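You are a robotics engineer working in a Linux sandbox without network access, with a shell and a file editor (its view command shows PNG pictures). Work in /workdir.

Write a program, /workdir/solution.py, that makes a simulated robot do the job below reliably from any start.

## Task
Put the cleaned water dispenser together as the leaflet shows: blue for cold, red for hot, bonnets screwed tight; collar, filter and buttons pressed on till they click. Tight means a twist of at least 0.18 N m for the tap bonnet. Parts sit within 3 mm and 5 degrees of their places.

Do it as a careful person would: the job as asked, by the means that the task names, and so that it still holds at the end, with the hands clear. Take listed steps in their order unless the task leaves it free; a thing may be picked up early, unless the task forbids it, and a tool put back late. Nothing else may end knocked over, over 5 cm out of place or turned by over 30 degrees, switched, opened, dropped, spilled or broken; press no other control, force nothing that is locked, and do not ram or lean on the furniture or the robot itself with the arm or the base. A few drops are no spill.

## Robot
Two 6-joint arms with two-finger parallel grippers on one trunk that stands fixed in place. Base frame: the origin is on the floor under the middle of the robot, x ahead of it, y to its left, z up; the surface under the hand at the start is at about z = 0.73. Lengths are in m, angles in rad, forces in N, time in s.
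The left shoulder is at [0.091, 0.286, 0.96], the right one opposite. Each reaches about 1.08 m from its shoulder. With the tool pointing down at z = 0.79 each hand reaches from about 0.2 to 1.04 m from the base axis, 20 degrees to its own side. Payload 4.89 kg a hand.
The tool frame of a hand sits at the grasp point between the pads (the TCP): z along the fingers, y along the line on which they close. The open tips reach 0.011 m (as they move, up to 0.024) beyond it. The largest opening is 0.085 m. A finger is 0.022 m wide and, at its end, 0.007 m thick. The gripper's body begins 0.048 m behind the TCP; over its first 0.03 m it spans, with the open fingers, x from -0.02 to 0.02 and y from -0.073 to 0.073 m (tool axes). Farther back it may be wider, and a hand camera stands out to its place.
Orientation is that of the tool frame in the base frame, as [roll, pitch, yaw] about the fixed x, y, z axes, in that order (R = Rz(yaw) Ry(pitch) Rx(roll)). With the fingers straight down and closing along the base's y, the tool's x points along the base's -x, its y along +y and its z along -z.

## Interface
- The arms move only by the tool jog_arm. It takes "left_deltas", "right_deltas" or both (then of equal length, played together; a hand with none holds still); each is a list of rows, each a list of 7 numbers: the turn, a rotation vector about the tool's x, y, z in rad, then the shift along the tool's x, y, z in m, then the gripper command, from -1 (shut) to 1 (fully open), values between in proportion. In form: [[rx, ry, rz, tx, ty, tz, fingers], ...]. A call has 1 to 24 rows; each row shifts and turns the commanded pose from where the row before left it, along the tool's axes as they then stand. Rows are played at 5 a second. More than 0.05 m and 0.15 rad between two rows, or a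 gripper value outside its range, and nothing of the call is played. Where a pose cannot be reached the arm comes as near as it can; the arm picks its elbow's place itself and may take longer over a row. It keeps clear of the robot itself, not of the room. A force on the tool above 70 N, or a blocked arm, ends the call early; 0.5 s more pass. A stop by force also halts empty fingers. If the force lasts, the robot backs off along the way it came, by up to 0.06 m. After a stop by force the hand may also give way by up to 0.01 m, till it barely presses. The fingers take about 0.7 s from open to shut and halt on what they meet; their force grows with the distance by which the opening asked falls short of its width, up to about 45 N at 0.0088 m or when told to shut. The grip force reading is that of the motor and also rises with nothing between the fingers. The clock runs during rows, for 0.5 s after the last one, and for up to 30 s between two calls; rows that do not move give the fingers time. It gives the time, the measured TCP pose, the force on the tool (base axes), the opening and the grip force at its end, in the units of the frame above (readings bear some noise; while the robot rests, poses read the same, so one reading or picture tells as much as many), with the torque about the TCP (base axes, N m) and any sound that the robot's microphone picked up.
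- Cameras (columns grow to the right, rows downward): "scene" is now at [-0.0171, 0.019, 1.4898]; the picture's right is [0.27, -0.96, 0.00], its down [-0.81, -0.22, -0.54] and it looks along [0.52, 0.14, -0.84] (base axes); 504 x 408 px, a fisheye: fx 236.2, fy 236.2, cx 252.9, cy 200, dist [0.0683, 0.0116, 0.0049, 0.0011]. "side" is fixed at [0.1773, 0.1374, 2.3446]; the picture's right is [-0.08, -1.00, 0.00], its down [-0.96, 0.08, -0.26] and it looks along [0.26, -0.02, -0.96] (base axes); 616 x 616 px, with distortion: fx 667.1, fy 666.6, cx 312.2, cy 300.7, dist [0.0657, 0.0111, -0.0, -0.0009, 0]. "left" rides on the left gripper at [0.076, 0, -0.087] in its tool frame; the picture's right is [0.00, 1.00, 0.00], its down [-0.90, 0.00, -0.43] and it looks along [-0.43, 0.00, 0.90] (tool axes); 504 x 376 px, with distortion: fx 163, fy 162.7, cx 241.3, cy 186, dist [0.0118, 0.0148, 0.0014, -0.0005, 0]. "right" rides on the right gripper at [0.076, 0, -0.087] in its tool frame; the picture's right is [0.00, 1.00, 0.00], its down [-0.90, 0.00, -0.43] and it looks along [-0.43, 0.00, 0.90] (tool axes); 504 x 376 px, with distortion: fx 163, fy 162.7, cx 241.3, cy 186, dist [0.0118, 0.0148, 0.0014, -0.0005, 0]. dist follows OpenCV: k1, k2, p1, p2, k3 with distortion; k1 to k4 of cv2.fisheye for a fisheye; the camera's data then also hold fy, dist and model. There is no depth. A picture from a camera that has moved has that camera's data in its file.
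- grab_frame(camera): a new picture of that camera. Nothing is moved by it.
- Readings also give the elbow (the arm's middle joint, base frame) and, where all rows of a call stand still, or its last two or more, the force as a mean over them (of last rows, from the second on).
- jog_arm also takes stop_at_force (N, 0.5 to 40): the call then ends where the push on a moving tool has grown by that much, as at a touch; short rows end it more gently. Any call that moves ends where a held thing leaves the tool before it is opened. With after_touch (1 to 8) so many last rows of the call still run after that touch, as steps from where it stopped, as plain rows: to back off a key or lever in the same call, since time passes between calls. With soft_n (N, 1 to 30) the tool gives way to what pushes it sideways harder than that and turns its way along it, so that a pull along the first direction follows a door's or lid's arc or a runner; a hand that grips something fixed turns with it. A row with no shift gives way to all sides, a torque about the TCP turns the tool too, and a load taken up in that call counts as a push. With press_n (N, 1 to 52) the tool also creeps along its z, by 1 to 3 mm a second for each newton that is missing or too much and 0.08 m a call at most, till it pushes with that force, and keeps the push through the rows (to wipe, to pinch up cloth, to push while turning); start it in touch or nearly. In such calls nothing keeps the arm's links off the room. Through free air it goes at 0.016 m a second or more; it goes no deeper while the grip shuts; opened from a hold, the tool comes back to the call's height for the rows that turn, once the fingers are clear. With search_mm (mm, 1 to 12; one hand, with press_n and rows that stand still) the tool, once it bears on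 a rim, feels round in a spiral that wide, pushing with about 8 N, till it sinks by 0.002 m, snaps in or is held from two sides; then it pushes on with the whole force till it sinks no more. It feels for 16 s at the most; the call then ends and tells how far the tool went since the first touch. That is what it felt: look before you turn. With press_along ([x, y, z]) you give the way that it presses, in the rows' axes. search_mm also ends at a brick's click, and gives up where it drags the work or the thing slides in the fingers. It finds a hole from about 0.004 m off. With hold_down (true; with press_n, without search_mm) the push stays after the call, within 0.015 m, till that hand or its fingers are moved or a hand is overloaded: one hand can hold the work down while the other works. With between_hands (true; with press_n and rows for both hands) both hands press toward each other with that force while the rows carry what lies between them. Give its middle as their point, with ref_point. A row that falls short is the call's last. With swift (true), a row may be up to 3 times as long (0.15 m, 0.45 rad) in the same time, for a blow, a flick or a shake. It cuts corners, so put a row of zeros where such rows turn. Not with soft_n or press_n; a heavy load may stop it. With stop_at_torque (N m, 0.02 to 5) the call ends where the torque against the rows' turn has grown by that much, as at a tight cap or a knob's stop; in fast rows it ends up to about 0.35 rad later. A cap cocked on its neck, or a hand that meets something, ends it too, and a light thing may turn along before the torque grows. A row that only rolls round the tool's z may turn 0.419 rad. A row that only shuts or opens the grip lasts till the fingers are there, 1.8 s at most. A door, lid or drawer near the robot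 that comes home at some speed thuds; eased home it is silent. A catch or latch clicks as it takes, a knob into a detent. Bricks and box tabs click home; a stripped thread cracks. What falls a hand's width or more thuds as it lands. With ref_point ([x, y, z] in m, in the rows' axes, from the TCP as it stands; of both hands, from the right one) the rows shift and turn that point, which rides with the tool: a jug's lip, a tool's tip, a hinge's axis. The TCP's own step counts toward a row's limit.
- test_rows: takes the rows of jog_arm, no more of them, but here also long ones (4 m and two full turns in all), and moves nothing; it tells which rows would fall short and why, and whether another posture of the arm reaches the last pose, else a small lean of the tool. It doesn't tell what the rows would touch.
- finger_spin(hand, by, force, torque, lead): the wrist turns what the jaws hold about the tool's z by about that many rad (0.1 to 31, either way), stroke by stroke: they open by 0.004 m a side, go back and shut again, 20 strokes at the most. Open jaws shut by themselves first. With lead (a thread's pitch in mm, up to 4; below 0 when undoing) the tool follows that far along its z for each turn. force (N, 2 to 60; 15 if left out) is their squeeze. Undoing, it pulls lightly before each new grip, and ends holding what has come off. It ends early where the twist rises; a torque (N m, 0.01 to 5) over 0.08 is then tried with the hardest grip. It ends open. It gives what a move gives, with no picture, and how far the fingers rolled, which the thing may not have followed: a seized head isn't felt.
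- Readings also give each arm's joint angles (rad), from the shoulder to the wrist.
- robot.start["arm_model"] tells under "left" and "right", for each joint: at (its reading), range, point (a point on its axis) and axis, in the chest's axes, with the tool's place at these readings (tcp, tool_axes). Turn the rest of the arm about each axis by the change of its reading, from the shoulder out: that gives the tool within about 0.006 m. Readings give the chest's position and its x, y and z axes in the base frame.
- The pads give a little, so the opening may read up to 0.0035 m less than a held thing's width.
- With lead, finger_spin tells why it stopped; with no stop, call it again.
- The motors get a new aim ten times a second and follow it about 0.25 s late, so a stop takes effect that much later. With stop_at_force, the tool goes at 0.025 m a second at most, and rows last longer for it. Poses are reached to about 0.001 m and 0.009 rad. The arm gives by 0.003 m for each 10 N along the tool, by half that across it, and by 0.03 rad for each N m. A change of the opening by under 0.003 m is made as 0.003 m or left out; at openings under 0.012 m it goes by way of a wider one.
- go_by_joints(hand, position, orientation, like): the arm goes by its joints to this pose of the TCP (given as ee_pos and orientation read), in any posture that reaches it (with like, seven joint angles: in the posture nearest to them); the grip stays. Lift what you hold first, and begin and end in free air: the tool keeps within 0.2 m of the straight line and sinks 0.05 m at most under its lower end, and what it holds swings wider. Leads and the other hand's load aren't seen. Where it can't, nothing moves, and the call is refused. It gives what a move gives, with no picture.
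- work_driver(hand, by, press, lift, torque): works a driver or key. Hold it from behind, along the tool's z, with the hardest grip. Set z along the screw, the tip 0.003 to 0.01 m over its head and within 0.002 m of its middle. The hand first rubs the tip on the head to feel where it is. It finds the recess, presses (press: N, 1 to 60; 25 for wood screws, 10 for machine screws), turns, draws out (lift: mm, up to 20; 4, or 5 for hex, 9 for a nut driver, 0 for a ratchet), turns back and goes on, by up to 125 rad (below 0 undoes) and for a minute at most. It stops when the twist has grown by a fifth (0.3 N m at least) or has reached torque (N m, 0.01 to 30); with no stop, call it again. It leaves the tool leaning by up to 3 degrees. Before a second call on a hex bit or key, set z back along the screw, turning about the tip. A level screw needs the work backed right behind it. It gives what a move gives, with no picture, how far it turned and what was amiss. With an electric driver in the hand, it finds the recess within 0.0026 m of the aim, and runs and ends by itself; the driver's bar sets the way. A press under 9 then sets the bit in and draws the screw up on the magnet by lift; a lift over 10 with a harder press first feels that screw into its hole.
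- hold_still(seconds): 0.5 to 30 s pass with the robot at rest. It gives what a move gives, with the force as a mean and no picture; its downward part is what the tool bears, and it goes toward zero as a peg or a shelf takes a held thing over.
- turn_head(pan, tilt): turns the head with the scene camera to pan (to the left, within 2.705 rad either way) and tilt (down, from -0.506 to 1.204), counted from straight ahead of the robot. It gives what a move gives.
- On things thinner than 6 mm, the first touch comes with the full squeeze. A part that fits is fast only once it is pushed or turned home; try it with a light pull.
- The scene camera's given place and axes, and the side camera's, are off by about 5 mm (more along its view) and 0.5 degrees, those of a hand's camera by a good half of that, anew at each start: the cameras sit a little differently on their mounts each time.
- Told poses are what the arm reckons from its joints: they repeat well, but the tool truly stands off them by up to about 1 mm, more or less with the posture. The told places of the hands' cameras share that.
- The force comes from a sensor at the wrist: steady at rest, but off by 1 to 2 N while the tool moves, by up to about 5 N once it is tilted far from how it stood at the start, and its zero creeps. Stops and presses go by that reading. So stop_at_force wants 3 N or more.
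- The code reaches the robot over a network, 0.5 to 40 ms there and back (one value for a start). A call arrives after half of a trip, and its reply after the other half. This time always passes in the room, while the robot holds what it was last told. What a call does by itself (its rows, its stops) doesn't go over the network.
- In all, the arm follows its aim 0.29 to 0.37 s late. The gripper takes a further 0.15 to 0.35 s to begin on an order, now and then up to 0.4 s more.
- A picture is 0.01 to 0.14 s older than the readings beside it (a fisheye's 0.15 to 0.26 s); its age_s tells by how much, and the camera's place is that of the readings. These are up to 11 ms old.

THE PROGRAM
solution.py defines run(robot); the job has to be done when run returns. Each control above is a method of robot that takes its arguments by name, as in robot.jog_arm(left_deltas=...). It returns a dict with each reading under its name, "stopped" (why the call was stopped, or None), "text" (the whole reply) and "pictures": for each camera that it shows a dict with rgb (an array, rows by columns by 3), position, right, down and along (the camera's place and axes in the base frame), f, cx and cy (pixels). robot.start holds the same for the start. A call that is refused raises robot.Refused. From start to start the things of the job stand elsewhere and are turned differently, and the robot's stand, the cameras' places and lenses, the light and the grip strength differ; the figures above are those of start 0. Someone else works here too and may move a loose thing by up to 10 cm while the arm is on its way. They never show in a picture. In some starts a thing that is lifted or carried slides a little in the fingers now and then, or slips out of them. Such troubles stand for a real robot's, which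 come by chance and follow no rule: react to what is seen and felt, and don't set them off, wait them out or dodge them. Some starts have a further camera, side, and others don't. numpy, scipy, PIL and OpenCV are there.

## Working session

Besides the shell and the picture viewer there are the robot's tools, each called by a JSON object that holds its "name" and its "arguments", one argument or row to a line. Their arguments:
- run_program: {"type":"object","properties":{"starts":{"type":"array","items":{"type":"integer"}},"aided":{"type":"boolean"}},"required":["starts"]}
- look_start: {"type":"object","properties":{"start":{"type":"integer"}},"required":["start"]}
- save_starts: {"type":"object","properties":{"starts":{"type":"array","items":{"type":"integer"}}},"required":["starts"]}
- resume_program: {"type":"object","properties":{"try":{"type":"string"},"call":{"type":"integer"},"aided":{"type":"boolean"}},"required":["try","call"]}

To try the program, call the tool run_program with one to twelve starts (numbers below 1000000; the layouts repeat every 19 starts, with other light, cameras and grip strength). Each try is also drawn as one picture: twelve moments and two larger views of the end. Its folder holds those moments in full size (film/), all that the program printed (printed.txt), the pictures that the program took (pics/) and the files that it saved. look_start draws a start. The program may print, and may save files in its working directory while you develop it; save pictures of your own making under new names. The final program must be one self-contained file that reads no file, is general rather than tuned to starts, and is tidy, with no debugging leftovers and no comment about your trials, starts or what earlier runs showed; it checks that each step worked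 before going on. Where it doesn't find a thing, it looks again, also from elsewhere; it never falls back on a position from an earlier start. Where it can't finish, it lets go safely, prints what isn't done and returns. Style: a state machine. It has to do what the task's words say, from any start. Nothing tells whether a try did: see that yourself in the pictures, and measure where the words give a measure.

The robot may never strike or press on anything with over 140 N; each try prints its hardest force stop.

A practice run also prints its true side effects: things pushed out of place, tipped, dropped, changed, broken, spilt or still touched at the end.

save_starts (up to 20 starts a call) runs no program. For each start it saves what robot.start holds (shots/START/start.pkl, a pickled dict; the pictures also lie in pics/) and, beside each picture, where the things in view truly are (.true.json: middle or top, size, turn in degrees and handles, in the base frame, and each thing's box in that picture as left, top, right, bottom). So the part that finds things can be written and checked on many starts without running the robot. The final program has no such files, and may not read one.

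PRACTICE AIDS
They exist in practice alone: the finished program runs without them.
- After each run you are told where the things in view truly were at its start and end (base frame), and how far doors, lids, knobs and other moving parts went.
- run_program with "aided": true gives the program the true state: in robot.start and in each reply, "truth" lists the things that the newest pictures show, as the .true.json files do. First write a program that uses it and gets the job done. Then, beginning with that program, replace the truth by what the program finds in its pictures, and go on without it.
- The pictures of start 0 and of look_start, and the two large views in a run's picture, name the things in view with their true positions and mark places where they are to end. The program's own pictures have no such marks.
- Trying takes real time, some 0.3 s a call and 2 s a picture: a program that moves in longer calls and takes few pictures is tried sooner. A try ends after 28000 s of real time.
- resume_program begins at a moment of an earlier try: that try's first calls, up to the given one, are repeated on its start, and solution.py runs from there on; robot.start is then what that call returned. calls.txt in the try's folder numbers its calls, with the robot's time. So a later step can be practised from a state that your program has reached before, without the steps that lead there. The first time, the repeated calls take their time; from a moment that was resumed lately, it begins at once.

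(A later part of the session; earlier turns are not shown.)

```bash
cd /workdir; cat src/g_job.py
```

```text
# ------------------------------------------------------------------------------------------------
# The job
# ------------------------------------------------------------------------------------------------

PARKING = {"left": np.array([0.40, 0.40, 1.22, 0, 0]), "right": np.array([0.40, -0.40, 1.22, 0, 0])}
TABLE = 0.73
LEAD = 0.0015 / (2 * PI)
TIGHT, FIRM = 0.33, 0.25  # the twist that a bonnet is given, and the least that it must show
MOST_TROUBLES = 8
MOST_CARRIES = 16
MOST_STROKES = 80
TRIMS = (0.0, 0.005, 0.01, 0.015, 0.02)
# Where a part is tried on its seat in turn: along the pads and across them.
TRIES = 0.001 * np.array([(0, 0), (-2.5, 0), (2.5, 0), (0, 2), (0, -2), (-4.5, 0), (4.5, 0)])
# The grille is laid on the pan's rim this far toward the hand, so that a push from that end makes it drop in.
GRILLE_SHORT = 0.004
# How far beyond its seat a pan or a grille is pushed in turn till it sits.
NUDGES = (0.003, 0.005, 0.007)
# The pan may drag between its rails, so only this much force tells that it is at its back stop.
PAN_PUSH = 8
# Sums on a picture that shows too little can fail, which is handled like any other trouble.
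MISHAPS = (Trouble, ValueError, IndexError, cv2.error)


def survey_poses(side, attempt):
    """Poses from which a hand's camera sees its half of the table; other ones for each attempt."""
    out = 1 if side == "left" else -1
    near, far, inner, outer = ((.36, .85, .13, .40), (.40, .82, .18, .34), (.43, .78, .11, .37))[attempt % 3]
    tour = ((near, outer, 0, -.15), (far - .25, outer, 0, 0), (far, outer, -2.6, 0),
            (far - .05, inner, -2.6, 0), (far - .25, inner, 0, 0), (near, inner, 0, -.15))
    return [np.array([x, out * y, TABLE + 0.39, out * yaw, lean]) for x, y, yaw, lean in tour]


class Assembly:
    """The state machine. A state is a method that does its work and returns the next state.

    survey -> calibrate -> search -> choose -> inspect -> grasp -> carry -> align -> insert
           -> rest, press or screw -> check -> advance -> choose ... -> finish
    The pan goes align -> lodge -> check. Pan and grille go nudge -> check till they sit.
    A part that must change hands, or be stood up, goes carry -> set_down -> choose.
    A part that cannot be taken where it lies goes choose -> shove -> recover.
    Any trouble leads to recover, and from there to survey, or at last to give_up.
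    A part that has been left at its seat goes choose -> resume -> press, screw or check.
    One that is neither there nor on the table goes search_dispenser -> choose.
    """

    def __init__(self, robot):
        self.link = Link(robot)
        self.hands = {side: Hand(self.link, side) for side in PARKING}
        self.world = World(TABLE, Clutter(TABLE))
        self.planner = Planner(self.world, {side: hand.model for side, hand in self.hands.items()}, PARKING)
        self.sight = Sight(self.world)
        self.hand, self.views, self.calibrated = self.hands["left"], [], False
        self.part = self.plan = self.route = self.held = self.retreat = None
        self.troubles = self.carries = self.nudged = self.turned = self.quiet = 0
        self.bound_for_seat, self.near_end = False, 1

    def run(self):
        state = self.survey
        while state:
            try:
                DEBUG("state", state.__name__, job=self)
                state = state()
            except MISHAPS as trouble:
                print(f"{self.step.label}: {trouble}")
                self.held = None if isinstance(trouble, Slip) else self.held
                self.troubles += 1
                state = self.recover if self.troubles <= MOST_TROUBLES else self.give_up

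    @property
    def step(self):
        return STEPS[min(len(self.world.fitted), len(STEPS) - 1)]

    @property
    def carried(self):
        """The held part, where it is now."""
        return Part(self.part.kind, self.part.colour, self.hand.frame @ self.held)

    # Getting about and looking

    def way(self, hand, goal):
        load = part_spheres(self.part.kind, self.held) if self.held and hand is self.hand else None
        self.planner.resting = {side: other.pose for side, other in self.hands.items()}
        way = self.planner.route(hand.side, hand.pose, goal, hand.width, load, self.part if load is not None else None)
        self.planner.resting = dict(PARKING)
        DEBUG("no route", hand.side, hand.pose, goal, job=self) if not way else None
        return way if way and hand.can_follow(way) else None

    def go(self, hand, goal):
        """Takes the hand to the goal if there is a free way, and tells whether there was."""
        way = self.way(hand, goal)
        if way:
            self.retreat = None
            hand.move(way)
        return bool(way)

    def travel(self, hand, goal):
        if not self.go(hand, goal):
            raise Trouble(f"no free way for the {hand.side} hand")

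    def take_turn(self, side):
        """Parks the other hand, so that this one has room."""
        for hand in self.hands.values():
            if hand.side != side and span(hand.pose, PARKING[hand.side]) > 0.02:
                self.hand = hand
                self.travel(hand, PARKING[hand.side])
        self.hand = self.hands.get(side, self.hand)

    def bring_fingertips(self, side, pose):
        """Shuts this hand and lowers it to the pose, and tells whether it got there."""
        self.take_turn(side)
        self.hand.shut()
        if not self.go(self.hand, raised(pose, 0.02)):
            return False
        self.retreat = self.hand.pose
        if self.hand.feel(pose[:3] - self.retreat[:3]) and self.hand.pose[2] > pose[2] + 0.01:
            self.hand.move([self.retreat], 0.01)
            return False
        return True

    def look(self):
        hand = self.hand
        return View(hand.picture(), hand.frame, hand.width, self.sight.mounts[hand.side], self.sight.woods[hand.side])

    def look_from(self, viewpoints):
        """A list with the view from the first of the viewpoints that can be reached."""
        for side, pose in viewpoints[:5]:
            self.take_turn(side)
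            if self.go(self.hand, pose):
                return [self.look()]
        return []

    # States that find out how things stand

    def survey(self):
        sight = self.sight
        self.views = [view for side in sorted(self.hands, key=lambda side: side != self.hand.side)
                      for pose in survey_poses(side, self.troubles) for view in self.look_from([(side, pose)])]
        if not self.calibrated:
            sight.find_wood(self.views)
        if not (self.calibrated and sight.follow_dispenser(self.views)):
            sight.find_dispenser(self.views)
            if not (sight.follow_dispenser if self.calibrated else sight.calibrate)(self.views):
                raise Trouble("the dispenser is not in sight")
        sight.find_clutter(self.views)
        return self.search if self.calibrated else self.calibrate

    def calibrate(self):
        """Each camera looks at the dispenser from three sides, which tells how it sits on its hand."""
        marks = self.world.dispenser.outer([(TAP_X, y, TAP_TOP + .005) for y in (COLD_Y, HOT_Y)]
                                           + [(x, y, BODY.z1 + .005) for x in (-.07, .09) for y in (-.09, .09)])
        for side in sorted(self.hands, key=lambda side: side != self.hand.side):
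            for yaw in (-2.0, 0.0, 2.0):
                self.views += self.look_from(self.planner.viewpoints(marks, [side], yaw + np.array([-0.4, 0, 0.4])))
        self.calibrated = self.sight.calibrate(self.views)
        if not self.calibrated:
            raise Trouble("the pictures of the dispenser do not agree")
        return self.search

    def search(self):
        """Looks into what the dispenser has hidden, and finds the parts; if one is missing, it looks all round it."""
        world, sight = self.world, self.sight
        for _ in range(3):
            hidden = sight.unseen(self.views)
            if len(hidden) >= 4:
                self.views += self.look_from(self.planner.viewpoints(hidden, self.hands))
        world.loose = []
        sight.find_parts(self.views, world.missing(), world.table)
        if world.missing():
            strip = np.mgrid[.12:.21:.04, -.12:.13:.06, .01:.02].reshape(3, -1).T
            for quarter in range(4):
                points = world.dispenser.outer(strip @ turn_z(quarter * PI / 2))
                self.views += self.look_from(self.planner.viewpoints(points, self.hands))
            sight.find_parts(self.views, world.missing(), world.table)
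        sight.find_clutter(self.views)
        return self.choose

    def search_dispenser(self):
        """A small part that has slipped may lie on the dispenser's top or on its ledge."""
        world, sight, wanted = self.world, self.sight, (self.step.kind, self.step.colour)
        for face, facing in ((TOP, UP), (LEDGE, (0.7, 0, 0.7))) if self.step.kind.radius < 0.02 else ():
            rim, level = world.dispenser.outer(face.corners[32:]) + 0.01 * UP, world.table + face.z1
            facing = world.dispenser.axes @ facing
            views = [view for corner in np.split(rim, 4)
                     for view in self.look_from(self.planner.viewpoints(corner, self.hands, facing=facing))]
            known = len(world.loose)
            sight.find_parts([sight.against_white(view, level) for view in views], [wanted], level)
            DEBUG("on face", face.z1, [(world.dispenser.inner(part.middle) * 1e3, round(part.score, 2), round(np.degrees(part.frame.tilt))) for part in world.loose[known:]])
            if len(world.loose) > known:
                return self.choose
        raise Trouble("the part is not in sight")

    # States that take a part and carry it

    def choose(self):
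        if len(self.world.fitted) == len(STEPS):
            return self.finish
        for self.part in self.world.loose:
            if self.part.kind is PAN and self.part.frame.tilt > 0.1:
                return self.tip_back
        step = self.step
        parts = [part for part in self.world.loose if part.kind is step.kind and part.colour == step.colour]
        if self.bound_for_seat and (step.kind, step.colour) in self.world.missing():
            return self.resume
        if not parts:
            return self.search_dispenser
        self.bound_for_seat = False
        self.carries += 1
        if self.carries > MOST_CARRIES:
            return self.give_up
        ways = (functools.partial(self.planner.carries, step, leeway=1.5 + 2 * self.carries), self.planner.clearings)
        for carries, self.world.clutter.trim in itertools.product(ways, TRIMS):
            for self.plan, self.part in itertools.islice(carries(parts), 20):
                plan, hover = self.plan, raised(self.plan.pick, HOVER)
                load = part_spheres(self.part.kind, tool_frame(plan.pick).inverse() @ self.part.frame)
                self.route = self.planner.route(plan.side, hover, self.destination(), plan.grasp.width, load, self.part)
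                if self.route:
                    self.take_turn(plan.side)
                    if self.hand.width > taking_width(plan.grasp) + 0.01:
                        self.hand.open(taking_width(plan.grasp))
                    if self.go(self.hand, hover):
                        return self.inspect
        self.part = parts[0]
        return self.shove

    def shove(self):
        """The part lies where the fingers cannot get round it, so they push it out into the open."""
        for self.world.clutter.trim in TRIMS[:3]:
            for side, pose, shift in itertools.islice(self.planner.shoves(self.part), 8):
                if self.bring_fingertips(side, pose):
                    DEBUG("shove", side, np.degrees(pose[3:]), self.world.dispenser.inner(pose[:3]) * 1e3, shift @ self.world.dispenser.axes * 1e3)
                    self.hand.feel(shift)
                    self.hand.feel(-0.005 * shift / length(shift))
                    self.retreat = raised(self.hand.pose, 0.02)
                    return self.recover
        raise Trouble("no way to take the part")

    def tip_back(self):
        """The pan has fallen on its side. The fingers push its upper rim, so that it tips onto its bottom."""
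        pan, views = self.part, []
        for z, outward in ((-0.003, -1), (PAN.height + 0.003, 1)):
            face = pan.frame.outer(disc(z, 0.02).corners * (1, 3, 1))
            views += self.look_from(self.planner.viewpoints(face, self.hands, facing=outward * pan.frame.axes[:, 2]))
        if len(views) < 2 or not all(self.sight.follow(view, pan) for view in views):
            raise Trouble("the fallen pan is not seen from both sides")
        DEBUG("hollow", self.sight.hollowness(views[0], pan, 0), self.sight.hollowness(views[1], pan, PAN.height), pan.frame.axes[:, 2] @ G.get("open", UP))
        if self.sight.hollowness(views[0], pan, 0) > self.sight.hollowness(views[1], pan, PAN.height):
            pan.swap_ends()
        outward = pan.frame.axes[:, 2]
        contact = pan.middle + 0.025 * outward + 0.018 * UP
        for self.world.clutter.trim in TRIMS:
            for side, pose in self.planner.nudges(contact, outward, 0.04, 0.03, pan)[:4]:
                if self.bring_fingertips(side, pose):
                    self.hand.feel(-0.04 * outward)
                    self.retreat = raised(self.hand.pose, 0.03)
                    return self.recover
        raise Trouble("no way to tip the pan back")

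    def destination(self):
        return raised(self.plan.place, ARRIVAL + (0 if self.plan.spot else standoff(self.step)))

    def inspect(self):
        """Looks at the part from above: it must still be where, and the way up, that the plan has it."""
        part, pick = self.part, self.plan.pick
        self.hand.open(taking_width(self.plan.grasp))
        planned, view = part.frame, self.look()
        if not self.sight.follow(view, part, doubt=True):
            raise Trouble("the part is no longer where it was")
        if any(self.sight.gone(view, other) for other in self.world.loose):
            raise Trouble("another part has been moved")
        self.sight.find_foot(view, part)
        moved = part.frame @ planned.inverse()
        if moved.tilt > 0.1 or span(pick, following(pick, moved)) > 0.015:
            return self.choose
        self.plan = self.plan._replace(pick=following(pick, moved))
        return self.grasp

    def grasp(self):
        """Looks at the part again from close by, shuts the fingers on it and lifts it."""
        hand, part, pick = self.hand, self.part, self.plan.pick
        self.retreat = hand.pose
        hand.move([raised(pick, 0.02)], 0.012)
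        hand.settle(raised(pick, 0.008))
        planned = part.frame
        if not self.sight.follow(self.look(), part) or length(part.frame.origin - planned.origin) > 0.008:
            raise Trouble("the part is no longer where it was")
        pick = following(pick, part.frame @ planned.inverse())
< truncated lines 290-326 >
...s that fit the part

    def let_go(self, height):
        self.hand.open(leaving_width(self.plan.grasp))
        self.held, self.part.frame = None, self.world.seat(self.step)
        self.hand.rise(height)

    def align(self):
        step, hand = self.step, self.hand
        self.retreat = hand.pose
        if not (step.kind.oblong or self.sight.follow_dispenser([self.look()], self.carried)):
            raise Trouble("the dispenser is no longer where it was")
        place = self.world.release(step)
        self.near_end = np.sign(place.inner(hand.frame.origin)[1])
        place.origin += place.axes[:, 1] * self.near_end * GRILLE_SHORT * (step.kind is GRILLE)
        pose = self.plan.place.copy()
        pose[3] += wrap(2 * (place.yaw - (tool_frame(pose) @ self.held).yaw)) / 2 * step.kind.oblong
        pose[:3] = place.origin + standoff(step) * UP - tool_axes(pose) @ self.held.origin
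        hand.settle(pose)
        self.check_grip()
        DEBUG("aligned", job=self)
        return self.lodge if step.kind is PAN else self.insert

    def height_left(self):
        return self.carried.frame.origin[2] - self.world.release(self.step).origin[2]

    def lower(self):
        """Lowers the held part till it meets something, and tells whether it is down.

        If it seems to meet something above the highest rim, it must stick out further than when it was taken.
        """
        step = self.step
        beyond = 0.0 if step.kind in (SPRING, GRILLE) else 0.008 if step.fastening == "press" else 0.002
        self.hand.feel(-(self.height_left() + beyond) * UP, stride=0.002)
        DEBUG("down", round(self.height_left() * 1e3, 1), self.hand.reading("force"))
        if self.carried.frame.origin[2] > self.world.table + step.meet + 0.002 and not step.kind.oblong:
            raise Trouble("it has slid in the fingers")
        return self.height_left() < 0.002

    def feel_round(self):
        """Searches for the way down from each rim that the part meets, and tells whether it gets down.

        The baffle is not pressed on the tank's rim, which would tip it in the fingers.
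        """
        for _ in range(3):
            height = self.height_left()
            if self.step.kind is BAFFLE and height > 0.025:
                break
            self.hand.press(8, search_mm=3)
            DEBUG("search", self.link.reply["stopped"])
            if self.lower():
                return True
            if self.height_left() > height - 0.002:
                break
        return False

    def insert(self):
        """Lowers the part onto its seat; where it does not get down, it tries again a little aside."""
        hand, above = self.hand, self.hand.pose
        for aside in TRIES:
            if aside.any():
                DEBUG("aside", aside * 1e3)
                hand.rise(above[2] + 0.007 - hand.pose[2])
                hand.settle(above + np.r_[turn_z(above[3]) @ (*aside, 0), 0, 0])
            down = self.lower() or self.feel_round()
            self.check_grip()
            if down and self.step.kind is BAFFLE and self.sight.seated(self.look(), self.step) is False:
                raise Trouble("it hangs askew in the tank")
            if down:
                return getattr(self, self.step.fastening)
        raise Trouble(f"it stops {self.height_left() * 1000:.0f} mm too high")

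    def rest(self):
        self.let_go(0.02 if self.step.kind.oblong else standoff(self.step))
        DEBUG("peek") if self.step.kind is GRILLE else None
        return self.nudge if self.step.kind is GRILLE else self.check

    def press(self):
        hand, step = self.hand, self.step
        self.let_go(0.0)
        if not self.snapped():
            touch = pressing_pose(self.world.release(step).origin + step.kind.height * UP, *hand.pose[3:])
            hand.rise(touch[2] + 0.012 - hand.pose[2])
            hand.shut()
            hand.settle(raised(touch, 0.005), 0.0006)
            hand.feel(-0.009 * UP, stride=0.002)
            for force in (15, 25, 35, 44, 52):
                hand.press(force)
                if self.snapped():
                    DEBUG("snap at", force)
                    break
            else:
                raise Trouble("it does not click")
        hand.rise(0.03)
        return self.check

    def snapped(self):
        return any("snap" in sound or "click" in sound for sound in self.link.sounds[self.quiet:])

    def screw(self):
        """Turns the bonnet down stroke by stroke, and goes on in small steps once it resists.

        A finger that brushes the dispenser feels like twist too. So the bonnet counts as tight only if it is
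        firm at the end of one stroke, and again at the very beginning of the next.
        """
        hand, grasp = self.hand, self.plan.grasp
        axis, start = self.carried.frame.origin, hand.pose[3]
        self.held, self.part.frame = None, self.world.seat(self.step)
        stroke = self.planner.stroke_room(hand.side, self.step, start, grasp, self.part, LEAST_GAP / 2)[0] * YAWS[1]
        resists, firm, idle = False, False, self.twist(axis)
        for _ in range(min(MOST_STROKES, int(10 * PI / stroke)) if stroke else 0):
            angles = np.linspace(0, stroke, int(stroke / (0.07 if resists else 0.1)) + 2)[1:]
            poses = raised(holding_poses(axis, start - angles, grasp), -LEAD * angles)
            rows, first_push, stopped = hand.rows([tool_frame(pose) for pose in poses]), hand.reading("force"), None
            if resists:
                for row in rows:
                    hand.play([row] + hand.still(1))
                    if self.twist(axis) - idle > (FIRM if firm else TIGHT):
                        break
            elif self.turned < PI:
                stopped = hand.press(4, rows + hand.still(1), stop_at_torque=0.15)
            else:
                stopped = hand.play(rows + hand.still(1), stop_at_torque=0.15)
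            twist, push, end = self.twist(axis) - idle, hand.reading("force"), hand.pose[3]
            self.turned += start - end
            hand.open(leaving_width(grasp))
            DEBUG("stroke", np.r_[(first_push - hand.reading("force"))[:2], (push - hand.reading("force"))[:2]], "twist", round(twist, 2), "by", round(start - end, 2), "to", round(self.turned, 1), "dz", round((hand.pose - poses[0])[2] * 1e3, 1), "open", round(self.twist(axis) - idle, 2), "fine" if resists else "")
            if firm and twist > FIRM and start - end < 0.4:
                if self.turned < 4 * PI:
                    raise Trouble("the bonnet jams before it is down")
                hand.rise(0.04)
                return self.check
            resists, firm = stopped or twist > 0.1, twist > FIRM
            axis[:2] += 0.00008 * ((first_push + push) / 2 - hand.reading("force"))[:2]
            axis[2] = self.world.release(self.step).origin[2]
            hand.move(list(holding_poses(axis, np.linspace(end, start, 6), grasp)))
            idle = self.twist(axis)
            hand.shut()
        raise Trouble("the bonnet does not get tight")

    def twist(self, axis):
        """The torque on the tool about the upright line through `axis`."""
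        hand = self.hand
        return (hand.reading("wrist_torque") + np.cross(hand.frame.origin - axis, hand.reading("force")))[2]

    def lodge(self):
        """The pan has a millimetre of room between its rails, so its near end dips in first and feels for the rail."""
        hand, step, place = self.hand, self.step, self.world.release(self.step)
        outward = place.axes[:, 1] * self.near_end
        end = hand.frame.inner(self.carried.frame.origin + 0.075 * outward + 0.006 * UP)
        hand.move([leaned(hand.pose, PAN_DIP, hand.frame.outer(end)) - np.r_[0.007 * outward, 0, 0]], 0.004)
        hand.feel((self.world.table + step.meet - hand.frame.outer(end)[2]) * UP, stride=0.002)
        DEBUG("dipped", self.world.dispenser.inner(hand.frame.outer(end)) * 1e3, hand.reading("force"))
        if not hand.feel(0.02 * outward, stride=0.001):
            raise Trouble("it does not find the rail")
        DEBUG("rail", self.world.dispenser.inner(hand.frame.outer(end)) * 1e3, hand.reading("force"))
        hand.move([leaned(hand.pose, -PAN_DIP, hand.frame.outer(end)) - np.r_[0.0007 * outward, 0, 0]], 0.003)
        hand.feel((0.001 - self.height_left()) * UP, force=8, stride=0.002)
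        DEBUG("down", round(self.height_left() * 1e3, 1), self.world.dispenser.inner(hand.frame.outer(end)) * 1e3, hand.reading("force"))
        if self.height_left() > 0.007:
            raise Trouble("it does not go down between the rails")
        hand.feel(-(step.short[0] + 0.005) * place.axes[:, 0], force=PAN_PUSH, stride=0.0006)
        DEBUG("slid", self.world.dispenser.inner(self.carried.frame.origin) * 1e3, hand.reading("force"))
        self.let_go(0.03)
        return self.check

    def push(self, way, beyond, trims=TRIMS, force=4):
        """Pushes pan or grille toward its seat with shut fingers, just above the rim behind which it has to drop."""
        step, seat, plate = self.step, self.world.seat(self.step), self.step.kind.solids[0]
        lead = 0.008 + GRILLE_SHORT * (way[1] == self.near_end)
        outward, travel = seat.axes @ way, np.dot(way, step.short) + lead + beyond
        edge, breadth = np.array([plate.dx, plate.dy])[::1 if way[0] else -1] + plate.radius
        contact = seat.outer((step.short[0], 0, step.meet + 0.003 - step.seat[2]) + (edge + lead) * np.array(way))
        for self.world.clutter.trim in trims:
            for side, pose in self.planner.nudges(contact, outward, travel, 0.3 * breadth, self.part)[:4]:
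                if self.bring_fingertips(side, pose):
                    self.hand.feel(-travel * outward, force, stride=0.001)
                    DEBUG("nudged", way, beyond, side, bool(self.link.reply["stopped"]), np.degrees(pose[3:]), self.world.clutter.trim, round((self.hand.pose - pose)[:3] @ -outward * 1e3 - (travel - beyond) * 1e3, 1))
                    self.hand.move([pose, self.retreat], 0.01)
                    DEBUG("peek")
                    return
        self.world.clutter.trim = 0.0

    def nudge(self):
        """Pushes the part lengthwise, so that it drops in at the back, then to the middle, and then from the front."""
        beyond = NUDGES[self.nudged]
        self.nudged += 1
        self.push((0, self.near_end, 0), beyond)
        self.push((0, -self.near_end, 0), beyond - NUDGES[0], TRIMS[:2])
        if self.step.kind is PAN:
            self.push((1, 0, 0), NUDGES[-1], force=PAN_PUSH)
        else:
            self.push((1, 0, 0), beyond + 0.001)
        return self.check

    def seen_on_seat(self):
        """Goes to look whether the part is on its seat, and from elsewhere if need be."""
        step, seat = self.step, self.world.seat(self.step)
        facing = seat.axes @ ((0.5, 0, 0.87) if step.kind.oblong else UP)
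        viewpoints = self.planner.viewpoints(seat.outer(step.kind.solids[0 if step.kind.oblong else -1].corners[32:]),
                                             self.hands, facing=facing)
        for first in (0, 3, 6):
            for view in self.look_from(viewpoints[first:]):
                self.sight.follow_dispenser([view])
                if self.sight.seated(view, step, slack=0.0025 * (self.nudged > 0)):
                    return True
        return False

    def check(self):
        """The next step begins only when the part has been seen on its seat."""
        step = self.step
        DEBUG("done", job=self)
        under_hand = step.kind in (BAFFLE, COLLAR, FILTER, VALVE, SPRING)
        if under_hand and self.sight.seated(self.look(), step) or self.seen_on_seat():
            return self.advance
        if step.kind.oblong and self.nudged < len(NUDGES):
            return self.nudge
        raise Trouble("it is not seen on its seat")

    def advance(self):
        self.world.loose.remove(self.part)
        self.world.fitted.append(self.step)
        self.troubles, self.carries, self.bound_for_seat = 0, 0, False
        return self.choose

    def finish(self):
        self.take_turn(None)
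        print("The dispenser is put together.")

    # States after trouble

    def recover(self):
        """Gets clear, puts back on the table what is still in the hand, and looks at everything afresh."""
        hand = self.hand
        if not self.held and hand.fingers == -1 and hand.width > 0.001:
            hand.open(min(hand.width + 0.012, FULL_OPENING))
        retreat, self.retreat = self.retreat, None
        if retreat is not None:
            hand.feel((retreat[2] - hand.pose[2]) / 2 * UP, force=8)
            hand.move([retreat], 0.01)
        if self.held:
            tilt = round(np.degrees(self.part.frame.tilt))
            for self.plan in self.planner.moves(self.part, [self.plan[:4]], tilt):
                if self.go(hand, self.destination()):
                    self.set_down()
                    break
        if self.held or not self.go(hand, PARKING[hand.side]):
            hand.feel(-0.01 * hand.frame.axes[:, 2], force=8)
            raise Trouble(f"the {hand.side} hand is hemmed in")
        self.take_turn(hand.side)
        for hand in self.hands.values():
            hand.open(FULL_OPENING)
        return self.survey

    def resume(self):
        """The part was on its way to its seat and is not on the table, so the step goes on at the seat."""
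        step, plan = self.step, self.plan
        if not (step.kind.oblong or self.seen_on_seat()):
            return self.search_dispenser
        self.part = Part(step.kind, step.colour, self.world.seat(step))
        self.world.loose.append(self.part)
        self.nudged = min(self.nudged, 1)
        if step.fastening == "rest":
            return self.check
        self.part.frame = self.world.release(step)
        self.take_turn(plan.side)
        self.hand.open(leaving_width(plan.grasp))
        place = holding_poses(self.part.frame.origin, plan.place[3] - plan.grasp.yaw, plan.grasp)
        self.travel(self.hand, raised(place, standoff(step)))
        self.retreat = self.hand.pose
        if self.hand.feel(-standoff(step) * UP):
            raise Trouble("the fingers met something")
        self.hand.shut()
        self.check_grip()
        self.held = self.hand.frame.inverse() @ self.part.frame
        return getattr(self, step.fastening)

    def give_up(self):
        """Gets clear. What cannot be put back on the table is lowered till it rests on something, and let go."""
        with contextlib.suppress(*MISHAPS):
            self.recover()
        try:
            if self.held:
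                self.hand.feel((self.world.table - self.carried.frame.origin[2]) * UP)
                self.let_go(0.0)
            self.take_turn(None)
        except MISHAPS as trouble:
            print(trouble)
        print("Not done:", ", ".join(step.label for step in STEPS[len(self.world.fitted):]))


def run(robot):
    Assembly(robot).run()
```

```bash
cd /workdir; cat src/f2_sight.py
```

```text
# ------------------------------------------------------------------------------------------------
# Finding the things
# ------------------------------------------------------------------------------------------------

def disc(z, radius, x=0.0, y=0.0):
    return Solid(z, z, radius, x=x, y=y)


def circle(radius, z, count):
    angle = np.arange(count) * 2 * PI / count
    return np.c_[radius * np.cos(angle), radius * np.sin(angle), np.full(count, z)]


DISPENSER_MARKS = [(TOP, "bright", 1), (disc(BODY.z1, TANK.radius, TANK.x), "bright", -1), (LEDGE, "bright", 1),
                   *((disc(TAP_TOP, radius, TAP_X, y), "bright", sign)
                     for y in (COLD_Y, HOT_Y) for radius, sign in ((.0133, 1), (.0096, -1)))]
BAFFLE_HOLES = ((24, .0385, .034), (12, .023, .034))  # for each ring: the number of holes, its radius and its height
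LEAST_SCORE = 0.2


class Sight:
    """Keeps the world up to date from pictures of the hand cameras."""

    def __init__(self, world):
        self.world = world
        self.mounts = {"left": np.zeros(6), "right": np.zeros(6)}
        self.woods = {"left": np.zeros(3), "right": np.zeros(3)}

    def find_wood(self, views):
        """Most of what lies at the table's height is wood, and the rest is cooler; that tells each camera's colours."""
        plane = np.mgrid[.4:.9:.01, -.55:.55:.01, 0:1].reshape(3, -1).T + self.world.table * UP
        for wood in self.woods.values():
            shown = [tones(sample(view.rgb, pixels))[sample(view.clear, pixels) > 0.99]
                     for view in views if view.wood is wood for pixels in [view.project(plane)]]
            if not shown:
                raise Trouble("a camera has not seen the table")
            wood[:] = commonest(np.vstack(shown), np.quantile(np.vstack(shown), 0.7, axis=0))

    def find_dispenser(self, views):
        """Looks for the white top with its dark tank, and then for the side that has the taps."""
        world, cell = self.world, 0.005
        plane = np.moveaxis(np.mgrid[0.1:1.2:cell, -0.8:0.8:cell, 0:1], 0, -1)[:, :, 0] + (world.table + BODY.z1) * UP
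        level = (sum(view.shows("bright", plane) for view in views)
                 / np.maximum(sum(sample(view.clear, view.project(plane)) for view in views), 0.1))
        patch = np.moveaxis(np.mgrid[-24:25, -24:25, 0:1], 0, -1).reshape(-1, 3) * cell + 0.2 * UP
        matches = []
        for yaw in np.arange(30) * PI / 60:
            local = patch @ turn_z(yaw)
            top = (BODY.distance(local) < 0) & (TANK.distance(local) > 0)
            fit = cv2.matchTemplate(level, top.reshape(49, 49).astype(np.float32), cv2.TM_CCOEFF)
            row, column = np.unravel_index(fit.argmax(), fit.shape)
            matches.append((fit.max(), *plane[row + 24, column + 24, :2], yaw))
        _, x, y, yaw = max(matches)
        middles = [(solid.x, solid.y, (solid.z0 + solid.z1) / 2) for solid in FITTINGS]
        world.dispenser = min((Frame.level(x, y, world.table, yaw + quarter * PI / 2) for quarter in range(4)),
                              key=lambda frame: sum(view.shows("wood", frame.outer(middles)).sum() for view in views))

    def in_sight(self, view, frame, points, _):
        """Whether the camera looks down on each of the points, with nothing in between."""
        eye, points = view.camera.origin, frame.outer(points)
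        return self.world.in_line_of_sight(eye, points) & (eye[2] - points[:, 2] > 0.25 * length(eye - points))

    def fingers_offset(self, view):
        """How far from their true place, in the tool's axes, the view shows the open fingertips."""
        bare, tip = copy.copy(view), tip_depth(view.opening)
        bare.clear = np.ones_like(view.clear)
        pads = [(Solid(tip - .03, tip, 0, .0095, .003, -.0022, side * (view.opening / 2 + .0039)), "lit", -1)
                for side in (-1, 1)]

        def in_sight(_view, _frame, points, _solid):
            inner_edge = (np.abs(points[:, 1]) < view.opening / 2 + .002) & (points[:, 2] > tip - .028)
            return inner_edge | (points[:, 2] > tip - 1e-5)

        frame, _, _ = fit_outlines([bare], pads, lambda x: view.tool @ Frame.level(*x[:3]), np.full(3, 0.004),
                                   (8, 5, 3, 2, 2), in_sight)
        return view.tool.inner(frame.origin)

    def calibrate(self, views):
        """The fingertips tell how each camera is shifted on its hand, and the dispenser how it is turned."""
        for mount in self.mounts.values():
            offsets = [self.fingers_offset(view) for view in views if view.mount is mount]
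            mount[:3] -= np.median(offsets or [np.zeros(3)], axis=0)
        start = self.world.dispenser

        def place(x):
            self.mounts["left"][3:], self.mounts["right"][3:] = x[3:6], x[6:9]
            return start @ Frame.level(x[0], x[1], 0, x[2])

        spread = np.r_[0.003, 0.003, 0.015, np.full(6, 0.002)]
        self.world.dispenser, _, share = fit_outlines(views, DISPENSER_MARKS, place, spread,
                                                      (10, 7, 5, 3, 2, 1.5, 1.5), self.in_sight)
        DEBUG("calibrated", round(share, 2))
        return share > 0.5

    def follow_dispenser(self, views, held=None):
        """Corrects the dispenser's place, by more if a little does not do; tells whether it is still about there."""
        start = self.world.dispenser

        def in_sight(view, frame, points, solid):
            seen = self.in_sight(view, frame, points, solid)
            if held:
                seen &= outside(view, held.frame, held.kind.solids, view.project(frame.outer(points))) > 4
            return seen

        def fit(spread, reaches):
            return fit_outlines(views, DISPENSER_MARKS, lambda x: start @ Frame.level(x[0], x[1], 0, x[2]),
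                                np.array([1, 1, 5]) * spread, reaches, in_sight)

        frame, expected, share = fit(0.0003, (4, 2, 1.5))
        if expected >= 60 and share < 0.7:
            wide = fit(0.003, (14, 10, 7, 5, 3, 2, 1.5))
            frame, expected, share = wide if wide[2] > max(share + 0.15, 0.6) else (frame, expected, share)
        DEBUG("dispenser", start.inner(frame.origin) * 1e3, round(np.degrees(wrap(frame.yaw - start.yaw)), 2), expected, round(share, 2))
        if expected >= 60 and share > 0.5:
            self.world.dispenser = frame
        return expected < 60 or share > 0.35

    def beside_dispenser(self, view):
        """1 where the picture shows neither the hand nor the dispenser."""
        if "beside" not in view.layers:
            hidden = np.zeros(view.clear.shape, np.uint8)
            for solid in (BODY, *FITTINGS):
                corners = self.world.dispenser.outer(solid.corners)
                paint_hull(hidden, view.project(np.linspace(corners[:32], corners[32:], 4).reshape(-1, 3)))
            view.layers["beside"] = view.clear * (1 - cv2.dilate(hidden, np.ones((3, 3))))
        return view.layers["beside"]

    def against_white(self, view, level, without=None):
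        """A copy of the view in which the dispenser's white face at this level stands in for the wood."""
        world, face = self.world, view.clear > 0
        points = view.on_level(np.argwhere(face)[:, ::-1], level)
        shown = np.abs(dispenser_distance(world.dispenser.inner(points))) < 1e-4
        shown[shown] = world.in_line_of_sight(view.camera.origin, points[shown], without)
        face[face] = shown
        pale = cv2.GaussianBlur(view.rgb.min(-1), (0, 0), 1.0) + 1
        size = int(0.025 * view.focal[0] / max(view.camera.origin[2] - level, 0.08)) | 1
        ground = cv2.morphologyEx(np.where(face, pale, 1), cv2.MORPH_CLOSE, np.ones((size, size)))
        view = copy.copy(view)
        view.layers = dict(view.layers, grey=ramp(pale / ground, 0.95, 0.6),
                           dark=ramp(pale / np.median(np.r_[pale[face], 255]), 0.6, 0.35),
                           beside=cv2.erode(np.float32(face), np.ones((5, 5))))
        view.layers["wood"] = 1 - np.max([view.layers[step.colour] for step in STEPS], axis=0) ** 2
        return view

    def mask(self, view, parts):
        """Sets which pixels are `free` for a part that is looked for: those beside the dispenser and these parts."""
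        hidden = np.zeros(view.clear.shape, np.uint8)
        for part in parts:
            for solid in part.kind.solids:
                paint_hull(hidden, view.project(part.frame.outer(solid.corners)))
        view.free = self.beside_dispenser(view) * (1 - cv2.dilate(hidden, np.ones((3, 3))))

    def contrast(self, views, part):
        """How much more of its colour there is within the part's outline than round it, and the weight of the views."""
        total = weights = 0.0
        for view in views:
            corners = view.project(part.frame.outer(np.vstack([solid.corners for solid in part.kind.solids])))
            pixels = np.linspace(corners.min(0) - 5, corners.max(0) + 5, 36)
            pixels = np.stack(np.meshgrid(*pixels.T), -1).reshape(-1, 2)
            clear = sample(view.free, pixels) > 0.99
            if clear.mean() < 0.2:
                continue
            distance = outside(view, part.frame, part.kind.solids, pixels)
            inner, ring = clear & (distance < 0), clear & (distance > 1) & (distance < 4)
            if inner.any() and ring.any():
                colour = sample(view.layers[part.colour], pixels)
                weight = sample(view.layers["wood"], pixels[ring]).mean() ** 4
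                weight *= (inner.sum() / np.sum(distance < 0) * 0.5 / length(view.camera.origin - part.middle)) ** 2
                total, weights = total + weight * (colour[inner].mean() - colour[ring].mean()), weights + weight
        return total / (weights + 0.05), weights

    def fit_part(self, views, part, reaches):
        """The part, shifted and turned on the table till its outline fits the views."""
        def place(x):
            about_middle = Frame(part.frame.origin - part.middle, part.frame.axes)
            return Frame.level(*(part.middle + (x[0], x[1], 0)), x[2]) @ about_middle

        def in_sight(view, frame, points, solid):
            pixels = view.project(frame.outer(points))
            others = [other for other in part.kind.solids if other is not solid]
            in_own_shadow = (part.colour == "dark") & (frame.outer(points)[:, 2] < part.ground + 0.001)
            return (outside(view, frame, others, pixels) > 1) & (sample(view.free, pixels) > 0.99) & ~in_own_shadow

        marks = [(solid, part.colour, 1) for solid in part.kind.solids]
        spread = np.array([0.005, 0.005, 0.3 if part.has_heading else 1e-6])
        part = Part(part.kind, part.colour, *fit_outlines(views, marks, place, spread, reaches, in_sight, bleed=0.5))
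        part.score = part.share * self.contrast(views, part)[0]
        return part

    def follow(self, view, part, doubt=False):
        """Corrects the part's place, and if in `doubt` the way that it rests; tells whether it is still about there."""
        if part.ground > self.world.table + LEDGE.z1 / 2:
            view = self.against_white(view, part.ground, part)
        self.mask(view, [other for other in self.world.loose if other is not part])
        shapes = (GRILLE, GRILLE_TOP) if part.kind is GRILLE else (part.kind,)  # its sides may be lost in shadow
        found = max((self.fit_part([view], replace(part, kind=kind), (8, 4, 2, 2)) for kind in shapes),
                    key=lambda fit: fit.share - 20 * length(fit.middle - part.middle))
        for pixels in self.spots(view, part.colour) if doubt else ():
            if length(pixels - view.project(part.middle)).min() < 8:
                for guess in self.guesses(view, part.kind, part.colour, pixels, part.ground):
                    rival = self.fit_part([view], guess, (4, 3, 2, 2))
                    DEBUG("rival", round(np.degrees(rival.frame.tilt)), round(rival.score, 2), round(found.score, 2)) if rival.score > found.score - 0.05 and abs(np.sin(rival.frame.tilt) - np.sin(found.frame.tilt)) > .1 else None
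                    if rival.score > found.score + 0.1:
                        found, part.foot_known = rival, False
        DEBUG("follow", part.kind.name, (found.middle - part.middle) * 1e3, found.edges, round(found.share, 2), part=found)
        if found.edges < 10:
            return not self.gone(view, part)
        there = found.share > (0.3 if part.kind is SPRING else 0.45)
        part.frame = found.frame if there else part.frame
        return there

    def socket_depth(self, view, part, z):
        """How much darker the end face at the height z is within the socket's rim than round it."""
        rings = np.array([circle(part.kind.socket + beyond, z, 12) for beyond in (-0.0022, 0.0022)])
        shifts = np.moveaxis(np.mgrid[-2:3, -2:3, 0:1], 0, -1).reshape(-1, 1, 1, 3) * 0.0006
        light = np.log(sample(view.rgb, view.project(part.frame.outer(rings + shifts))).sum(-1) + 20)
        return (light[:, 1] - light[:, 0]).mean(1).max()

    def find_foot(self, view, part):
        """Where an end of the part faces the camera, tells by the socket whether that is its foot."""
        eye = view.camera.origin - part.middle
        facing = eye @ part.frame.axes[:, 2] / length(eye)
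        if part.kind.socket and abs(facing) > 0.5 and not (part.foot_known and part.has_heading):
            depth = self.socket_depth(view, part, part.kind.height * (facing > 0))
            DEBUG("socket", round(facing, 2), round(depth, 2))
            if (depth > 0.2) == (facing > 0):
                part.swap_ends()
            part.foot_known = True

    def hollowness(self, view, pan, z):
        """How unevenly the face at the height z of a pan on its side is lit; a plain bottom is lit evenly."""
        face = np.moveaxis(np.mgrid[-.022:.022:12j, -.05:.05:21j, z:z:1j], 0, -1)[:, :, 0]
        light = np.log(sample(view.rgb, view.project(pan.frame.outer(face))).sum(-1) + 20)
        return np.ptp(np.median(light, 1))

    def shown(self, view, points):
        in_picture = sample(view.clear, view.project(points)) > 0.99
        return in_picture & self.world.in_line_of_sight(view.camera.origin, points)

    def seated(self, view, step, slack=0.0):
        """Whether the view shows the step's part on its seat; None if it does not show enough of that place."""
        seat = self.world.seat(step)
        tests = {BAFFLE: self.holes_in_place, SPRING: self.coils_in_place, GRILLE: self.grille_in_place,
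                 PAN: functools.partial(self.pan_in_place, slack=slack)}
        if step.kind in tests:
            return tests[step.kind](view, seat)
        points = seat.outer(np.vstack([circle(0.7 * solid.radius, solid.z1, 16) for solid in step.kind.solids]))
        points = points[self.shown(view, points)]
        DEBUG("seated", len(points), round(float(view.shows(step.colour, points).mean()), 2) if len(points) else None)
        return bool(np.quantile(view.shows(step.colour, points), 0.8) > 0.5) if len(points) >= 4 else None

    def holes_in_place(self, view, seat):
        """The baffle sits if its holes show as an even ripple along the rings where they belong."""
        shifts = np.mgrid[-2:3, -2:3, 0:1].reshape(3, -1).T[:, None] * 0.001
        match, ripples = 0.0, []
        for count, radius, height in BAFFLE_HOLES:
            ring = seat.outer(circle(radius, height, 8 * count))
            mouth = seat.inner(view.on_level(view.project(ring), self.world.table + BODY.z1))
            shown = self.shown(view, ring) & (length(mouth[:, :2]) < TANK.radius - 0.003)
            shown = ndimage.minimum_filter1d(shown, 9, mode="wrap")
            light = np.log(sample(view.layers["bright"], view.project(ring + shifts)) + 0.02)
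            ripples.append((light - ndimage.uniform_filter1d(light, 8, mode="wrap"))[:, shown])
            match += np.abs(ripples[-1] @ np.exp(0.25j * PI * np.flatnonzero(shown)))
        ripple = np.hstack(ripples)
        DEBUG("holes", ripple.shape[1], round(np.max(match / (length(ripple) * np.sqrt(ripple.shape[1] / 2) + 1e-9)), 2))
        points = ripple.shape[1]
        return bool(np.any(match > 0.75 * length(ripple) * np.sqrt(points / 2))) if points >= 50 else None

    def coils_in_place(self, view, seat):
        """A tap's mouth is dark, unless a spring shines in it."""
        height = self.world.table + TAP_TOP - seat.origin[2]
        rings = seat.outer([circle(radius, height, 24) for radius in (.005, .006, .007, .0115)])
        if self.shown(view, rings[-1]).mean() < 0.75:
            return None
        pale = sample(view.rgb.min(-1), view.project(rings))
        DEBUG("coils", round(float(pale[:-1].mean() / np.median(pale[-1])), 2))
        return bool(pale[:-1].mean() > 0.3 * np.median(pale[-1]))

    def fit_plate(self, view, seat, solid, sign):
        return fit_outlines([view], [(solid, "bright", sign)], lambda x: seat @ Frame.level(x[0], x[1], 0, x[2]),
                            np.array([0.001, 0.001, 0.01]), (5, 3, 2, 1.5), self.in_sight, bleed=0.3)

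    def pan_in_place(self, view, seat, slack):
        """The pan sits if its outline shows at the height of the seat, and close to it."""
        frame, expected, share = self.fit_plate(view, seat, PAN.solids[0], -1)
        DEBUG("seated", seat.inner(frame.origin) * 1e3, expected, round(share, 2))
        ahead, aside, _ = seat.inner(frame.origin)
        return bool(-0.006 < ahead < 0.002 + slack and abs(aside) < 0.005 and share > 0.8) if expected >= 40 else None

    def grille_in_place(self, view, seat):
        """The grille sits if its outline shows at the height of the seat, with the pan's dark rim all round it."""
        top = GRILLE_TOP.solids[0]
        frame, expected, share = self.fit_plate(view, seat, top, 1)
        points, outward = outline(view, frame, top)
        if expected < 0.7 * len(points):
            return None
        pixels = view.project(frame.outer(points))[:, None] + np.arange(-3, 3.1, 0.5)[:, None] * outward[:, None]
        light = sample(view.layers["lit"], pixels[self.shown(view, frame.outer(points))])
        rim = ndimage.median_filter(light[:, 6:].min(1) / (light[:, :6].max(1) + 1e-6), 7, mode="wrap")
        DEBUG("seated", seat.inner(frame.origin) * 1e3, expected, len(points), round(share, 2), round(float(rim.max()), 2))
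        return bool(length(seat.inner(frame.origin)) < 0.006 and share > 0.93 and rim.max() < 0.68)

    def gone(self, view, part):
        """Whether the view shows bare wood where the part should be."""
        core = part.frame.outer([(0, 0, (solid.z0 + solid.z1) / 2) for solid in part.kind.solids])
        ring = view.project(core)[:, None] + 2.0 * np.array([(0, 0), (1, 0), (-1, 0), (0, 1), (0, -1)])
        near = length(view.camera.origin - part.middle) < 0.4
        return near and sample((view.layers["wood"] - view.layers[part.colour]) * view.clear, ring).min() > 0.9

    def spots(self, view, colour):
        """The pixels of each patch of this colour that has wood round it."""
        labels, _ = ndimage.label(view.layers[colour] * view.free > 0.4)
        for label, box in enumerate(ndimage.find_objects(labels), 1):
            box = tuple(slice(max(side.start - 4, 0), side.stop + 4) for side in box)
            if np.sum(labels[box] == label) >= 8:
                spot = ndimage.binary_fill_holes(labels[box] == label)
                ring = np.abs(ndimage.distance_transform_edt(~spot) - 2.75) < 1.25
                if np.sum((view.layers["wood"][box] * view.free[box])[ring]) > 0.4 * ring.sum():
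                    yield np.argwhere(spot)[::spot.sum() // 400 + 1, ::-1] + (box[1].start, box[0].start)

    def guesses(self, view, kind, colour, pixels, level):
        """Parts of this kind, upright or fallen over on this level, that might account for a patch of colour."""
        def size(pixels):
            return 2 * cv2.minEnclosingCircle(pixels.astype(np.float32))[1] + 1

        corners = np.vstack([solid.corners for solid in kind.solids])
        for tilt in np.radians([0, *kind.tilts]):
            middle = Part(kind, colour, kind.resting(0, 0, level, 0, tilt)).middle
            points = view.on_level(pixels, middle[2])[:, :2]
            longest = np.linalg.eigh(np.cov(points.T))[1][:, 1]
            yaw = np.arctan2(longest[1], longest[0]) + PI / 2 * kind.oblong
            centre = cv2.minEnclosingCircle(points.astype(np.float32))[0]
            spins = np.arange(1 if tilt == 0 else 4 if len(kind.solids) == 1 else 8) * PI / 4
            parts = [Part(kind, colour, kind.resting(*centre, level, yaw + spin, tilt)) for spin in spins]
            parts = [part for part in parts
                     if 0.65 < size(pixels) / size(view.project(part.frame.outer(corners))) < 1.4]
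            for part in parts:
                part.score = self.contrast([view], part)[0]
            yield from sorted(parts, key=lambda part: part.score)[-1:]

    def find_parts(self, views, wanted, level):
        """Looks on this level for the wanted parts, beside those that are known."""
        world = self.world
        for view in views:
            self.mask(view, world.loose)
        guesses = [part for view in views for colour in {colour for _, colour in wanted}
                   for pixels in self.spots(view, colour) for kind in {kind for kind, its in wanted if its == colour}
                   for part in self.guesses(view, kind, colour, pixels, level)]
        tried, found = [], []
        for part in sorted(guesses, key=lambda part: -part.score):
            alike = [other for other in tried + found if (other.kind, other.colour) == (part.kind, part.colour)
                     and length(other.middle - part.middle) < 0.008
                     and other.frame.axes[:, 2] @ part.frame.axes[:, 2] > 0.8]
            if part.score > LEAST_SCORE and not alike:
                best = sorted(views, key=lambda view: -self.contrast([view], part)[1])[:6]
                tried.append(part)
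                found.append(self.fit_part(best, part, (4, 3, 2)))
        for part in sorted(found, key=lambda part: -part.score * (1.25 if part.frame.tilt < 0.1 else 1.0)):
            apart = world.from_things(part_spheres(part.kind, part.frame)[:, :3], horizon=0.01).min() > 0.001
            sure = part.score > LEAST_SCORE * (2 if part.kind is BONNET else 1)
            if sure and apart and (part.kind, part.colour) in wanted:
                wanted.remove((part.kind, part.colour))
                world.loose.append(part)

    def find_clutter(self, views):
        """Space through which wood is seen is empty. What remains, and stands on the table, is clutter."""
        world, clutter = self.world, self.world.clutter
        taken = clutter.low.copy()
        for view in views:
            wood = cv2.erode(view.layers["wood"] * view.clear, np.ones((3, 3)))
            taken[taken] = sample(wood, view.project(clutter.cells[taken])) < 0.7
        labels, _ = ndimage.label(ndimage.binary_opening(~taken[..., 0], iterations=2))
        if not labels.any():
            raise Trouble("the table is not in sight")
        bare = labels == np.bincount(labels[labels > 0]).argmax()
        tabletop = np.zeros(labels.shape, np.uint8)
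        paint_hull(tabletop, cv2.boxPoints(cv2.minAreaRect(np.argwhere(bare)[:, ::-1].astype(np.float32))))
        taken[taken] = world.from_things(clutter.cells[taken], horizon=0.02) > 0.012
        feet = taken[..., 0] & ndimage.binary_erosion(tabletop, iterations=2)
        feet[feet] = world.from_things(clutter.cells[..., 2, :][feet], horizon=0.02) > 0.012
        labels, count = ndimage.label(ndimage.binary_opening(feet, np.ones((2, 2))))
        stands = np.zeros(labels.shape, np.uint8)
        for label in range(1, count + 1):
            paint_hull(stands, np.argwhere(labels == label)[:, ::-1])
        taken &= ndimage.binary_dilation(stands, iterations=2)[..., None]
        solid = np.logical_and.accumulate(taken, axis=2)
        floating = taken & ~solid
        surely_bare = ndimage.binary_erosion(bare, iterations=2)
        solid[floating] = self.hides_wood(views, clutter.cells[floating], surely_bare) >= 2
        clutter.fill(ndimage.binary_dilation(solid, np.ones((3, 3, 3)), iterations=3, mask=taken), tabletop)
        across = clutter.cells[..., 0, 1][tabletop > 0]
        world.sides = (min(across.min(), -0.6), max(across.max(), 0.6))

    def hides_wood(self, views, points, bare):
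        """For each of the points, in how many of the views it lies in front of the bare table."""
        world, count = self.world, np.zeros(len(points), int)
        for view in views:
            eye = view.camera.origin
            ground = eye + (points - eye) * (eye[2] - world.table) / np.maximum(eye[2] - points[:, 2:], 1e-3)
            cells = (ground - world.clutter.corner)[:, 1::-1] / Clutter.CELL
            beside = sample(self.beside_dispenser(view), view.project(points))
            count += sample(bare.astype(np.float32), cells) * beside > 0.99
        return count

    def unseen(self, views):
        """Points of the largest patch of the table that the dispenser has hidden from all the views."""
        clutter = self.world.clutter
        hidden = clutter.field[..., 0] < 0
        for view in views:
            points = clutter.cells[..., 0, :][hidden]
            hidden[hidden] = (sample(self.beside_dispenser(view), view.project(points)) < 0.99)
        labels, _ = ndimage.label(hidden)
        return clutter.cells[..., 0, :][hidden & (labels == np.bincount(labels[hidden], minlength=1).argmax())]
```

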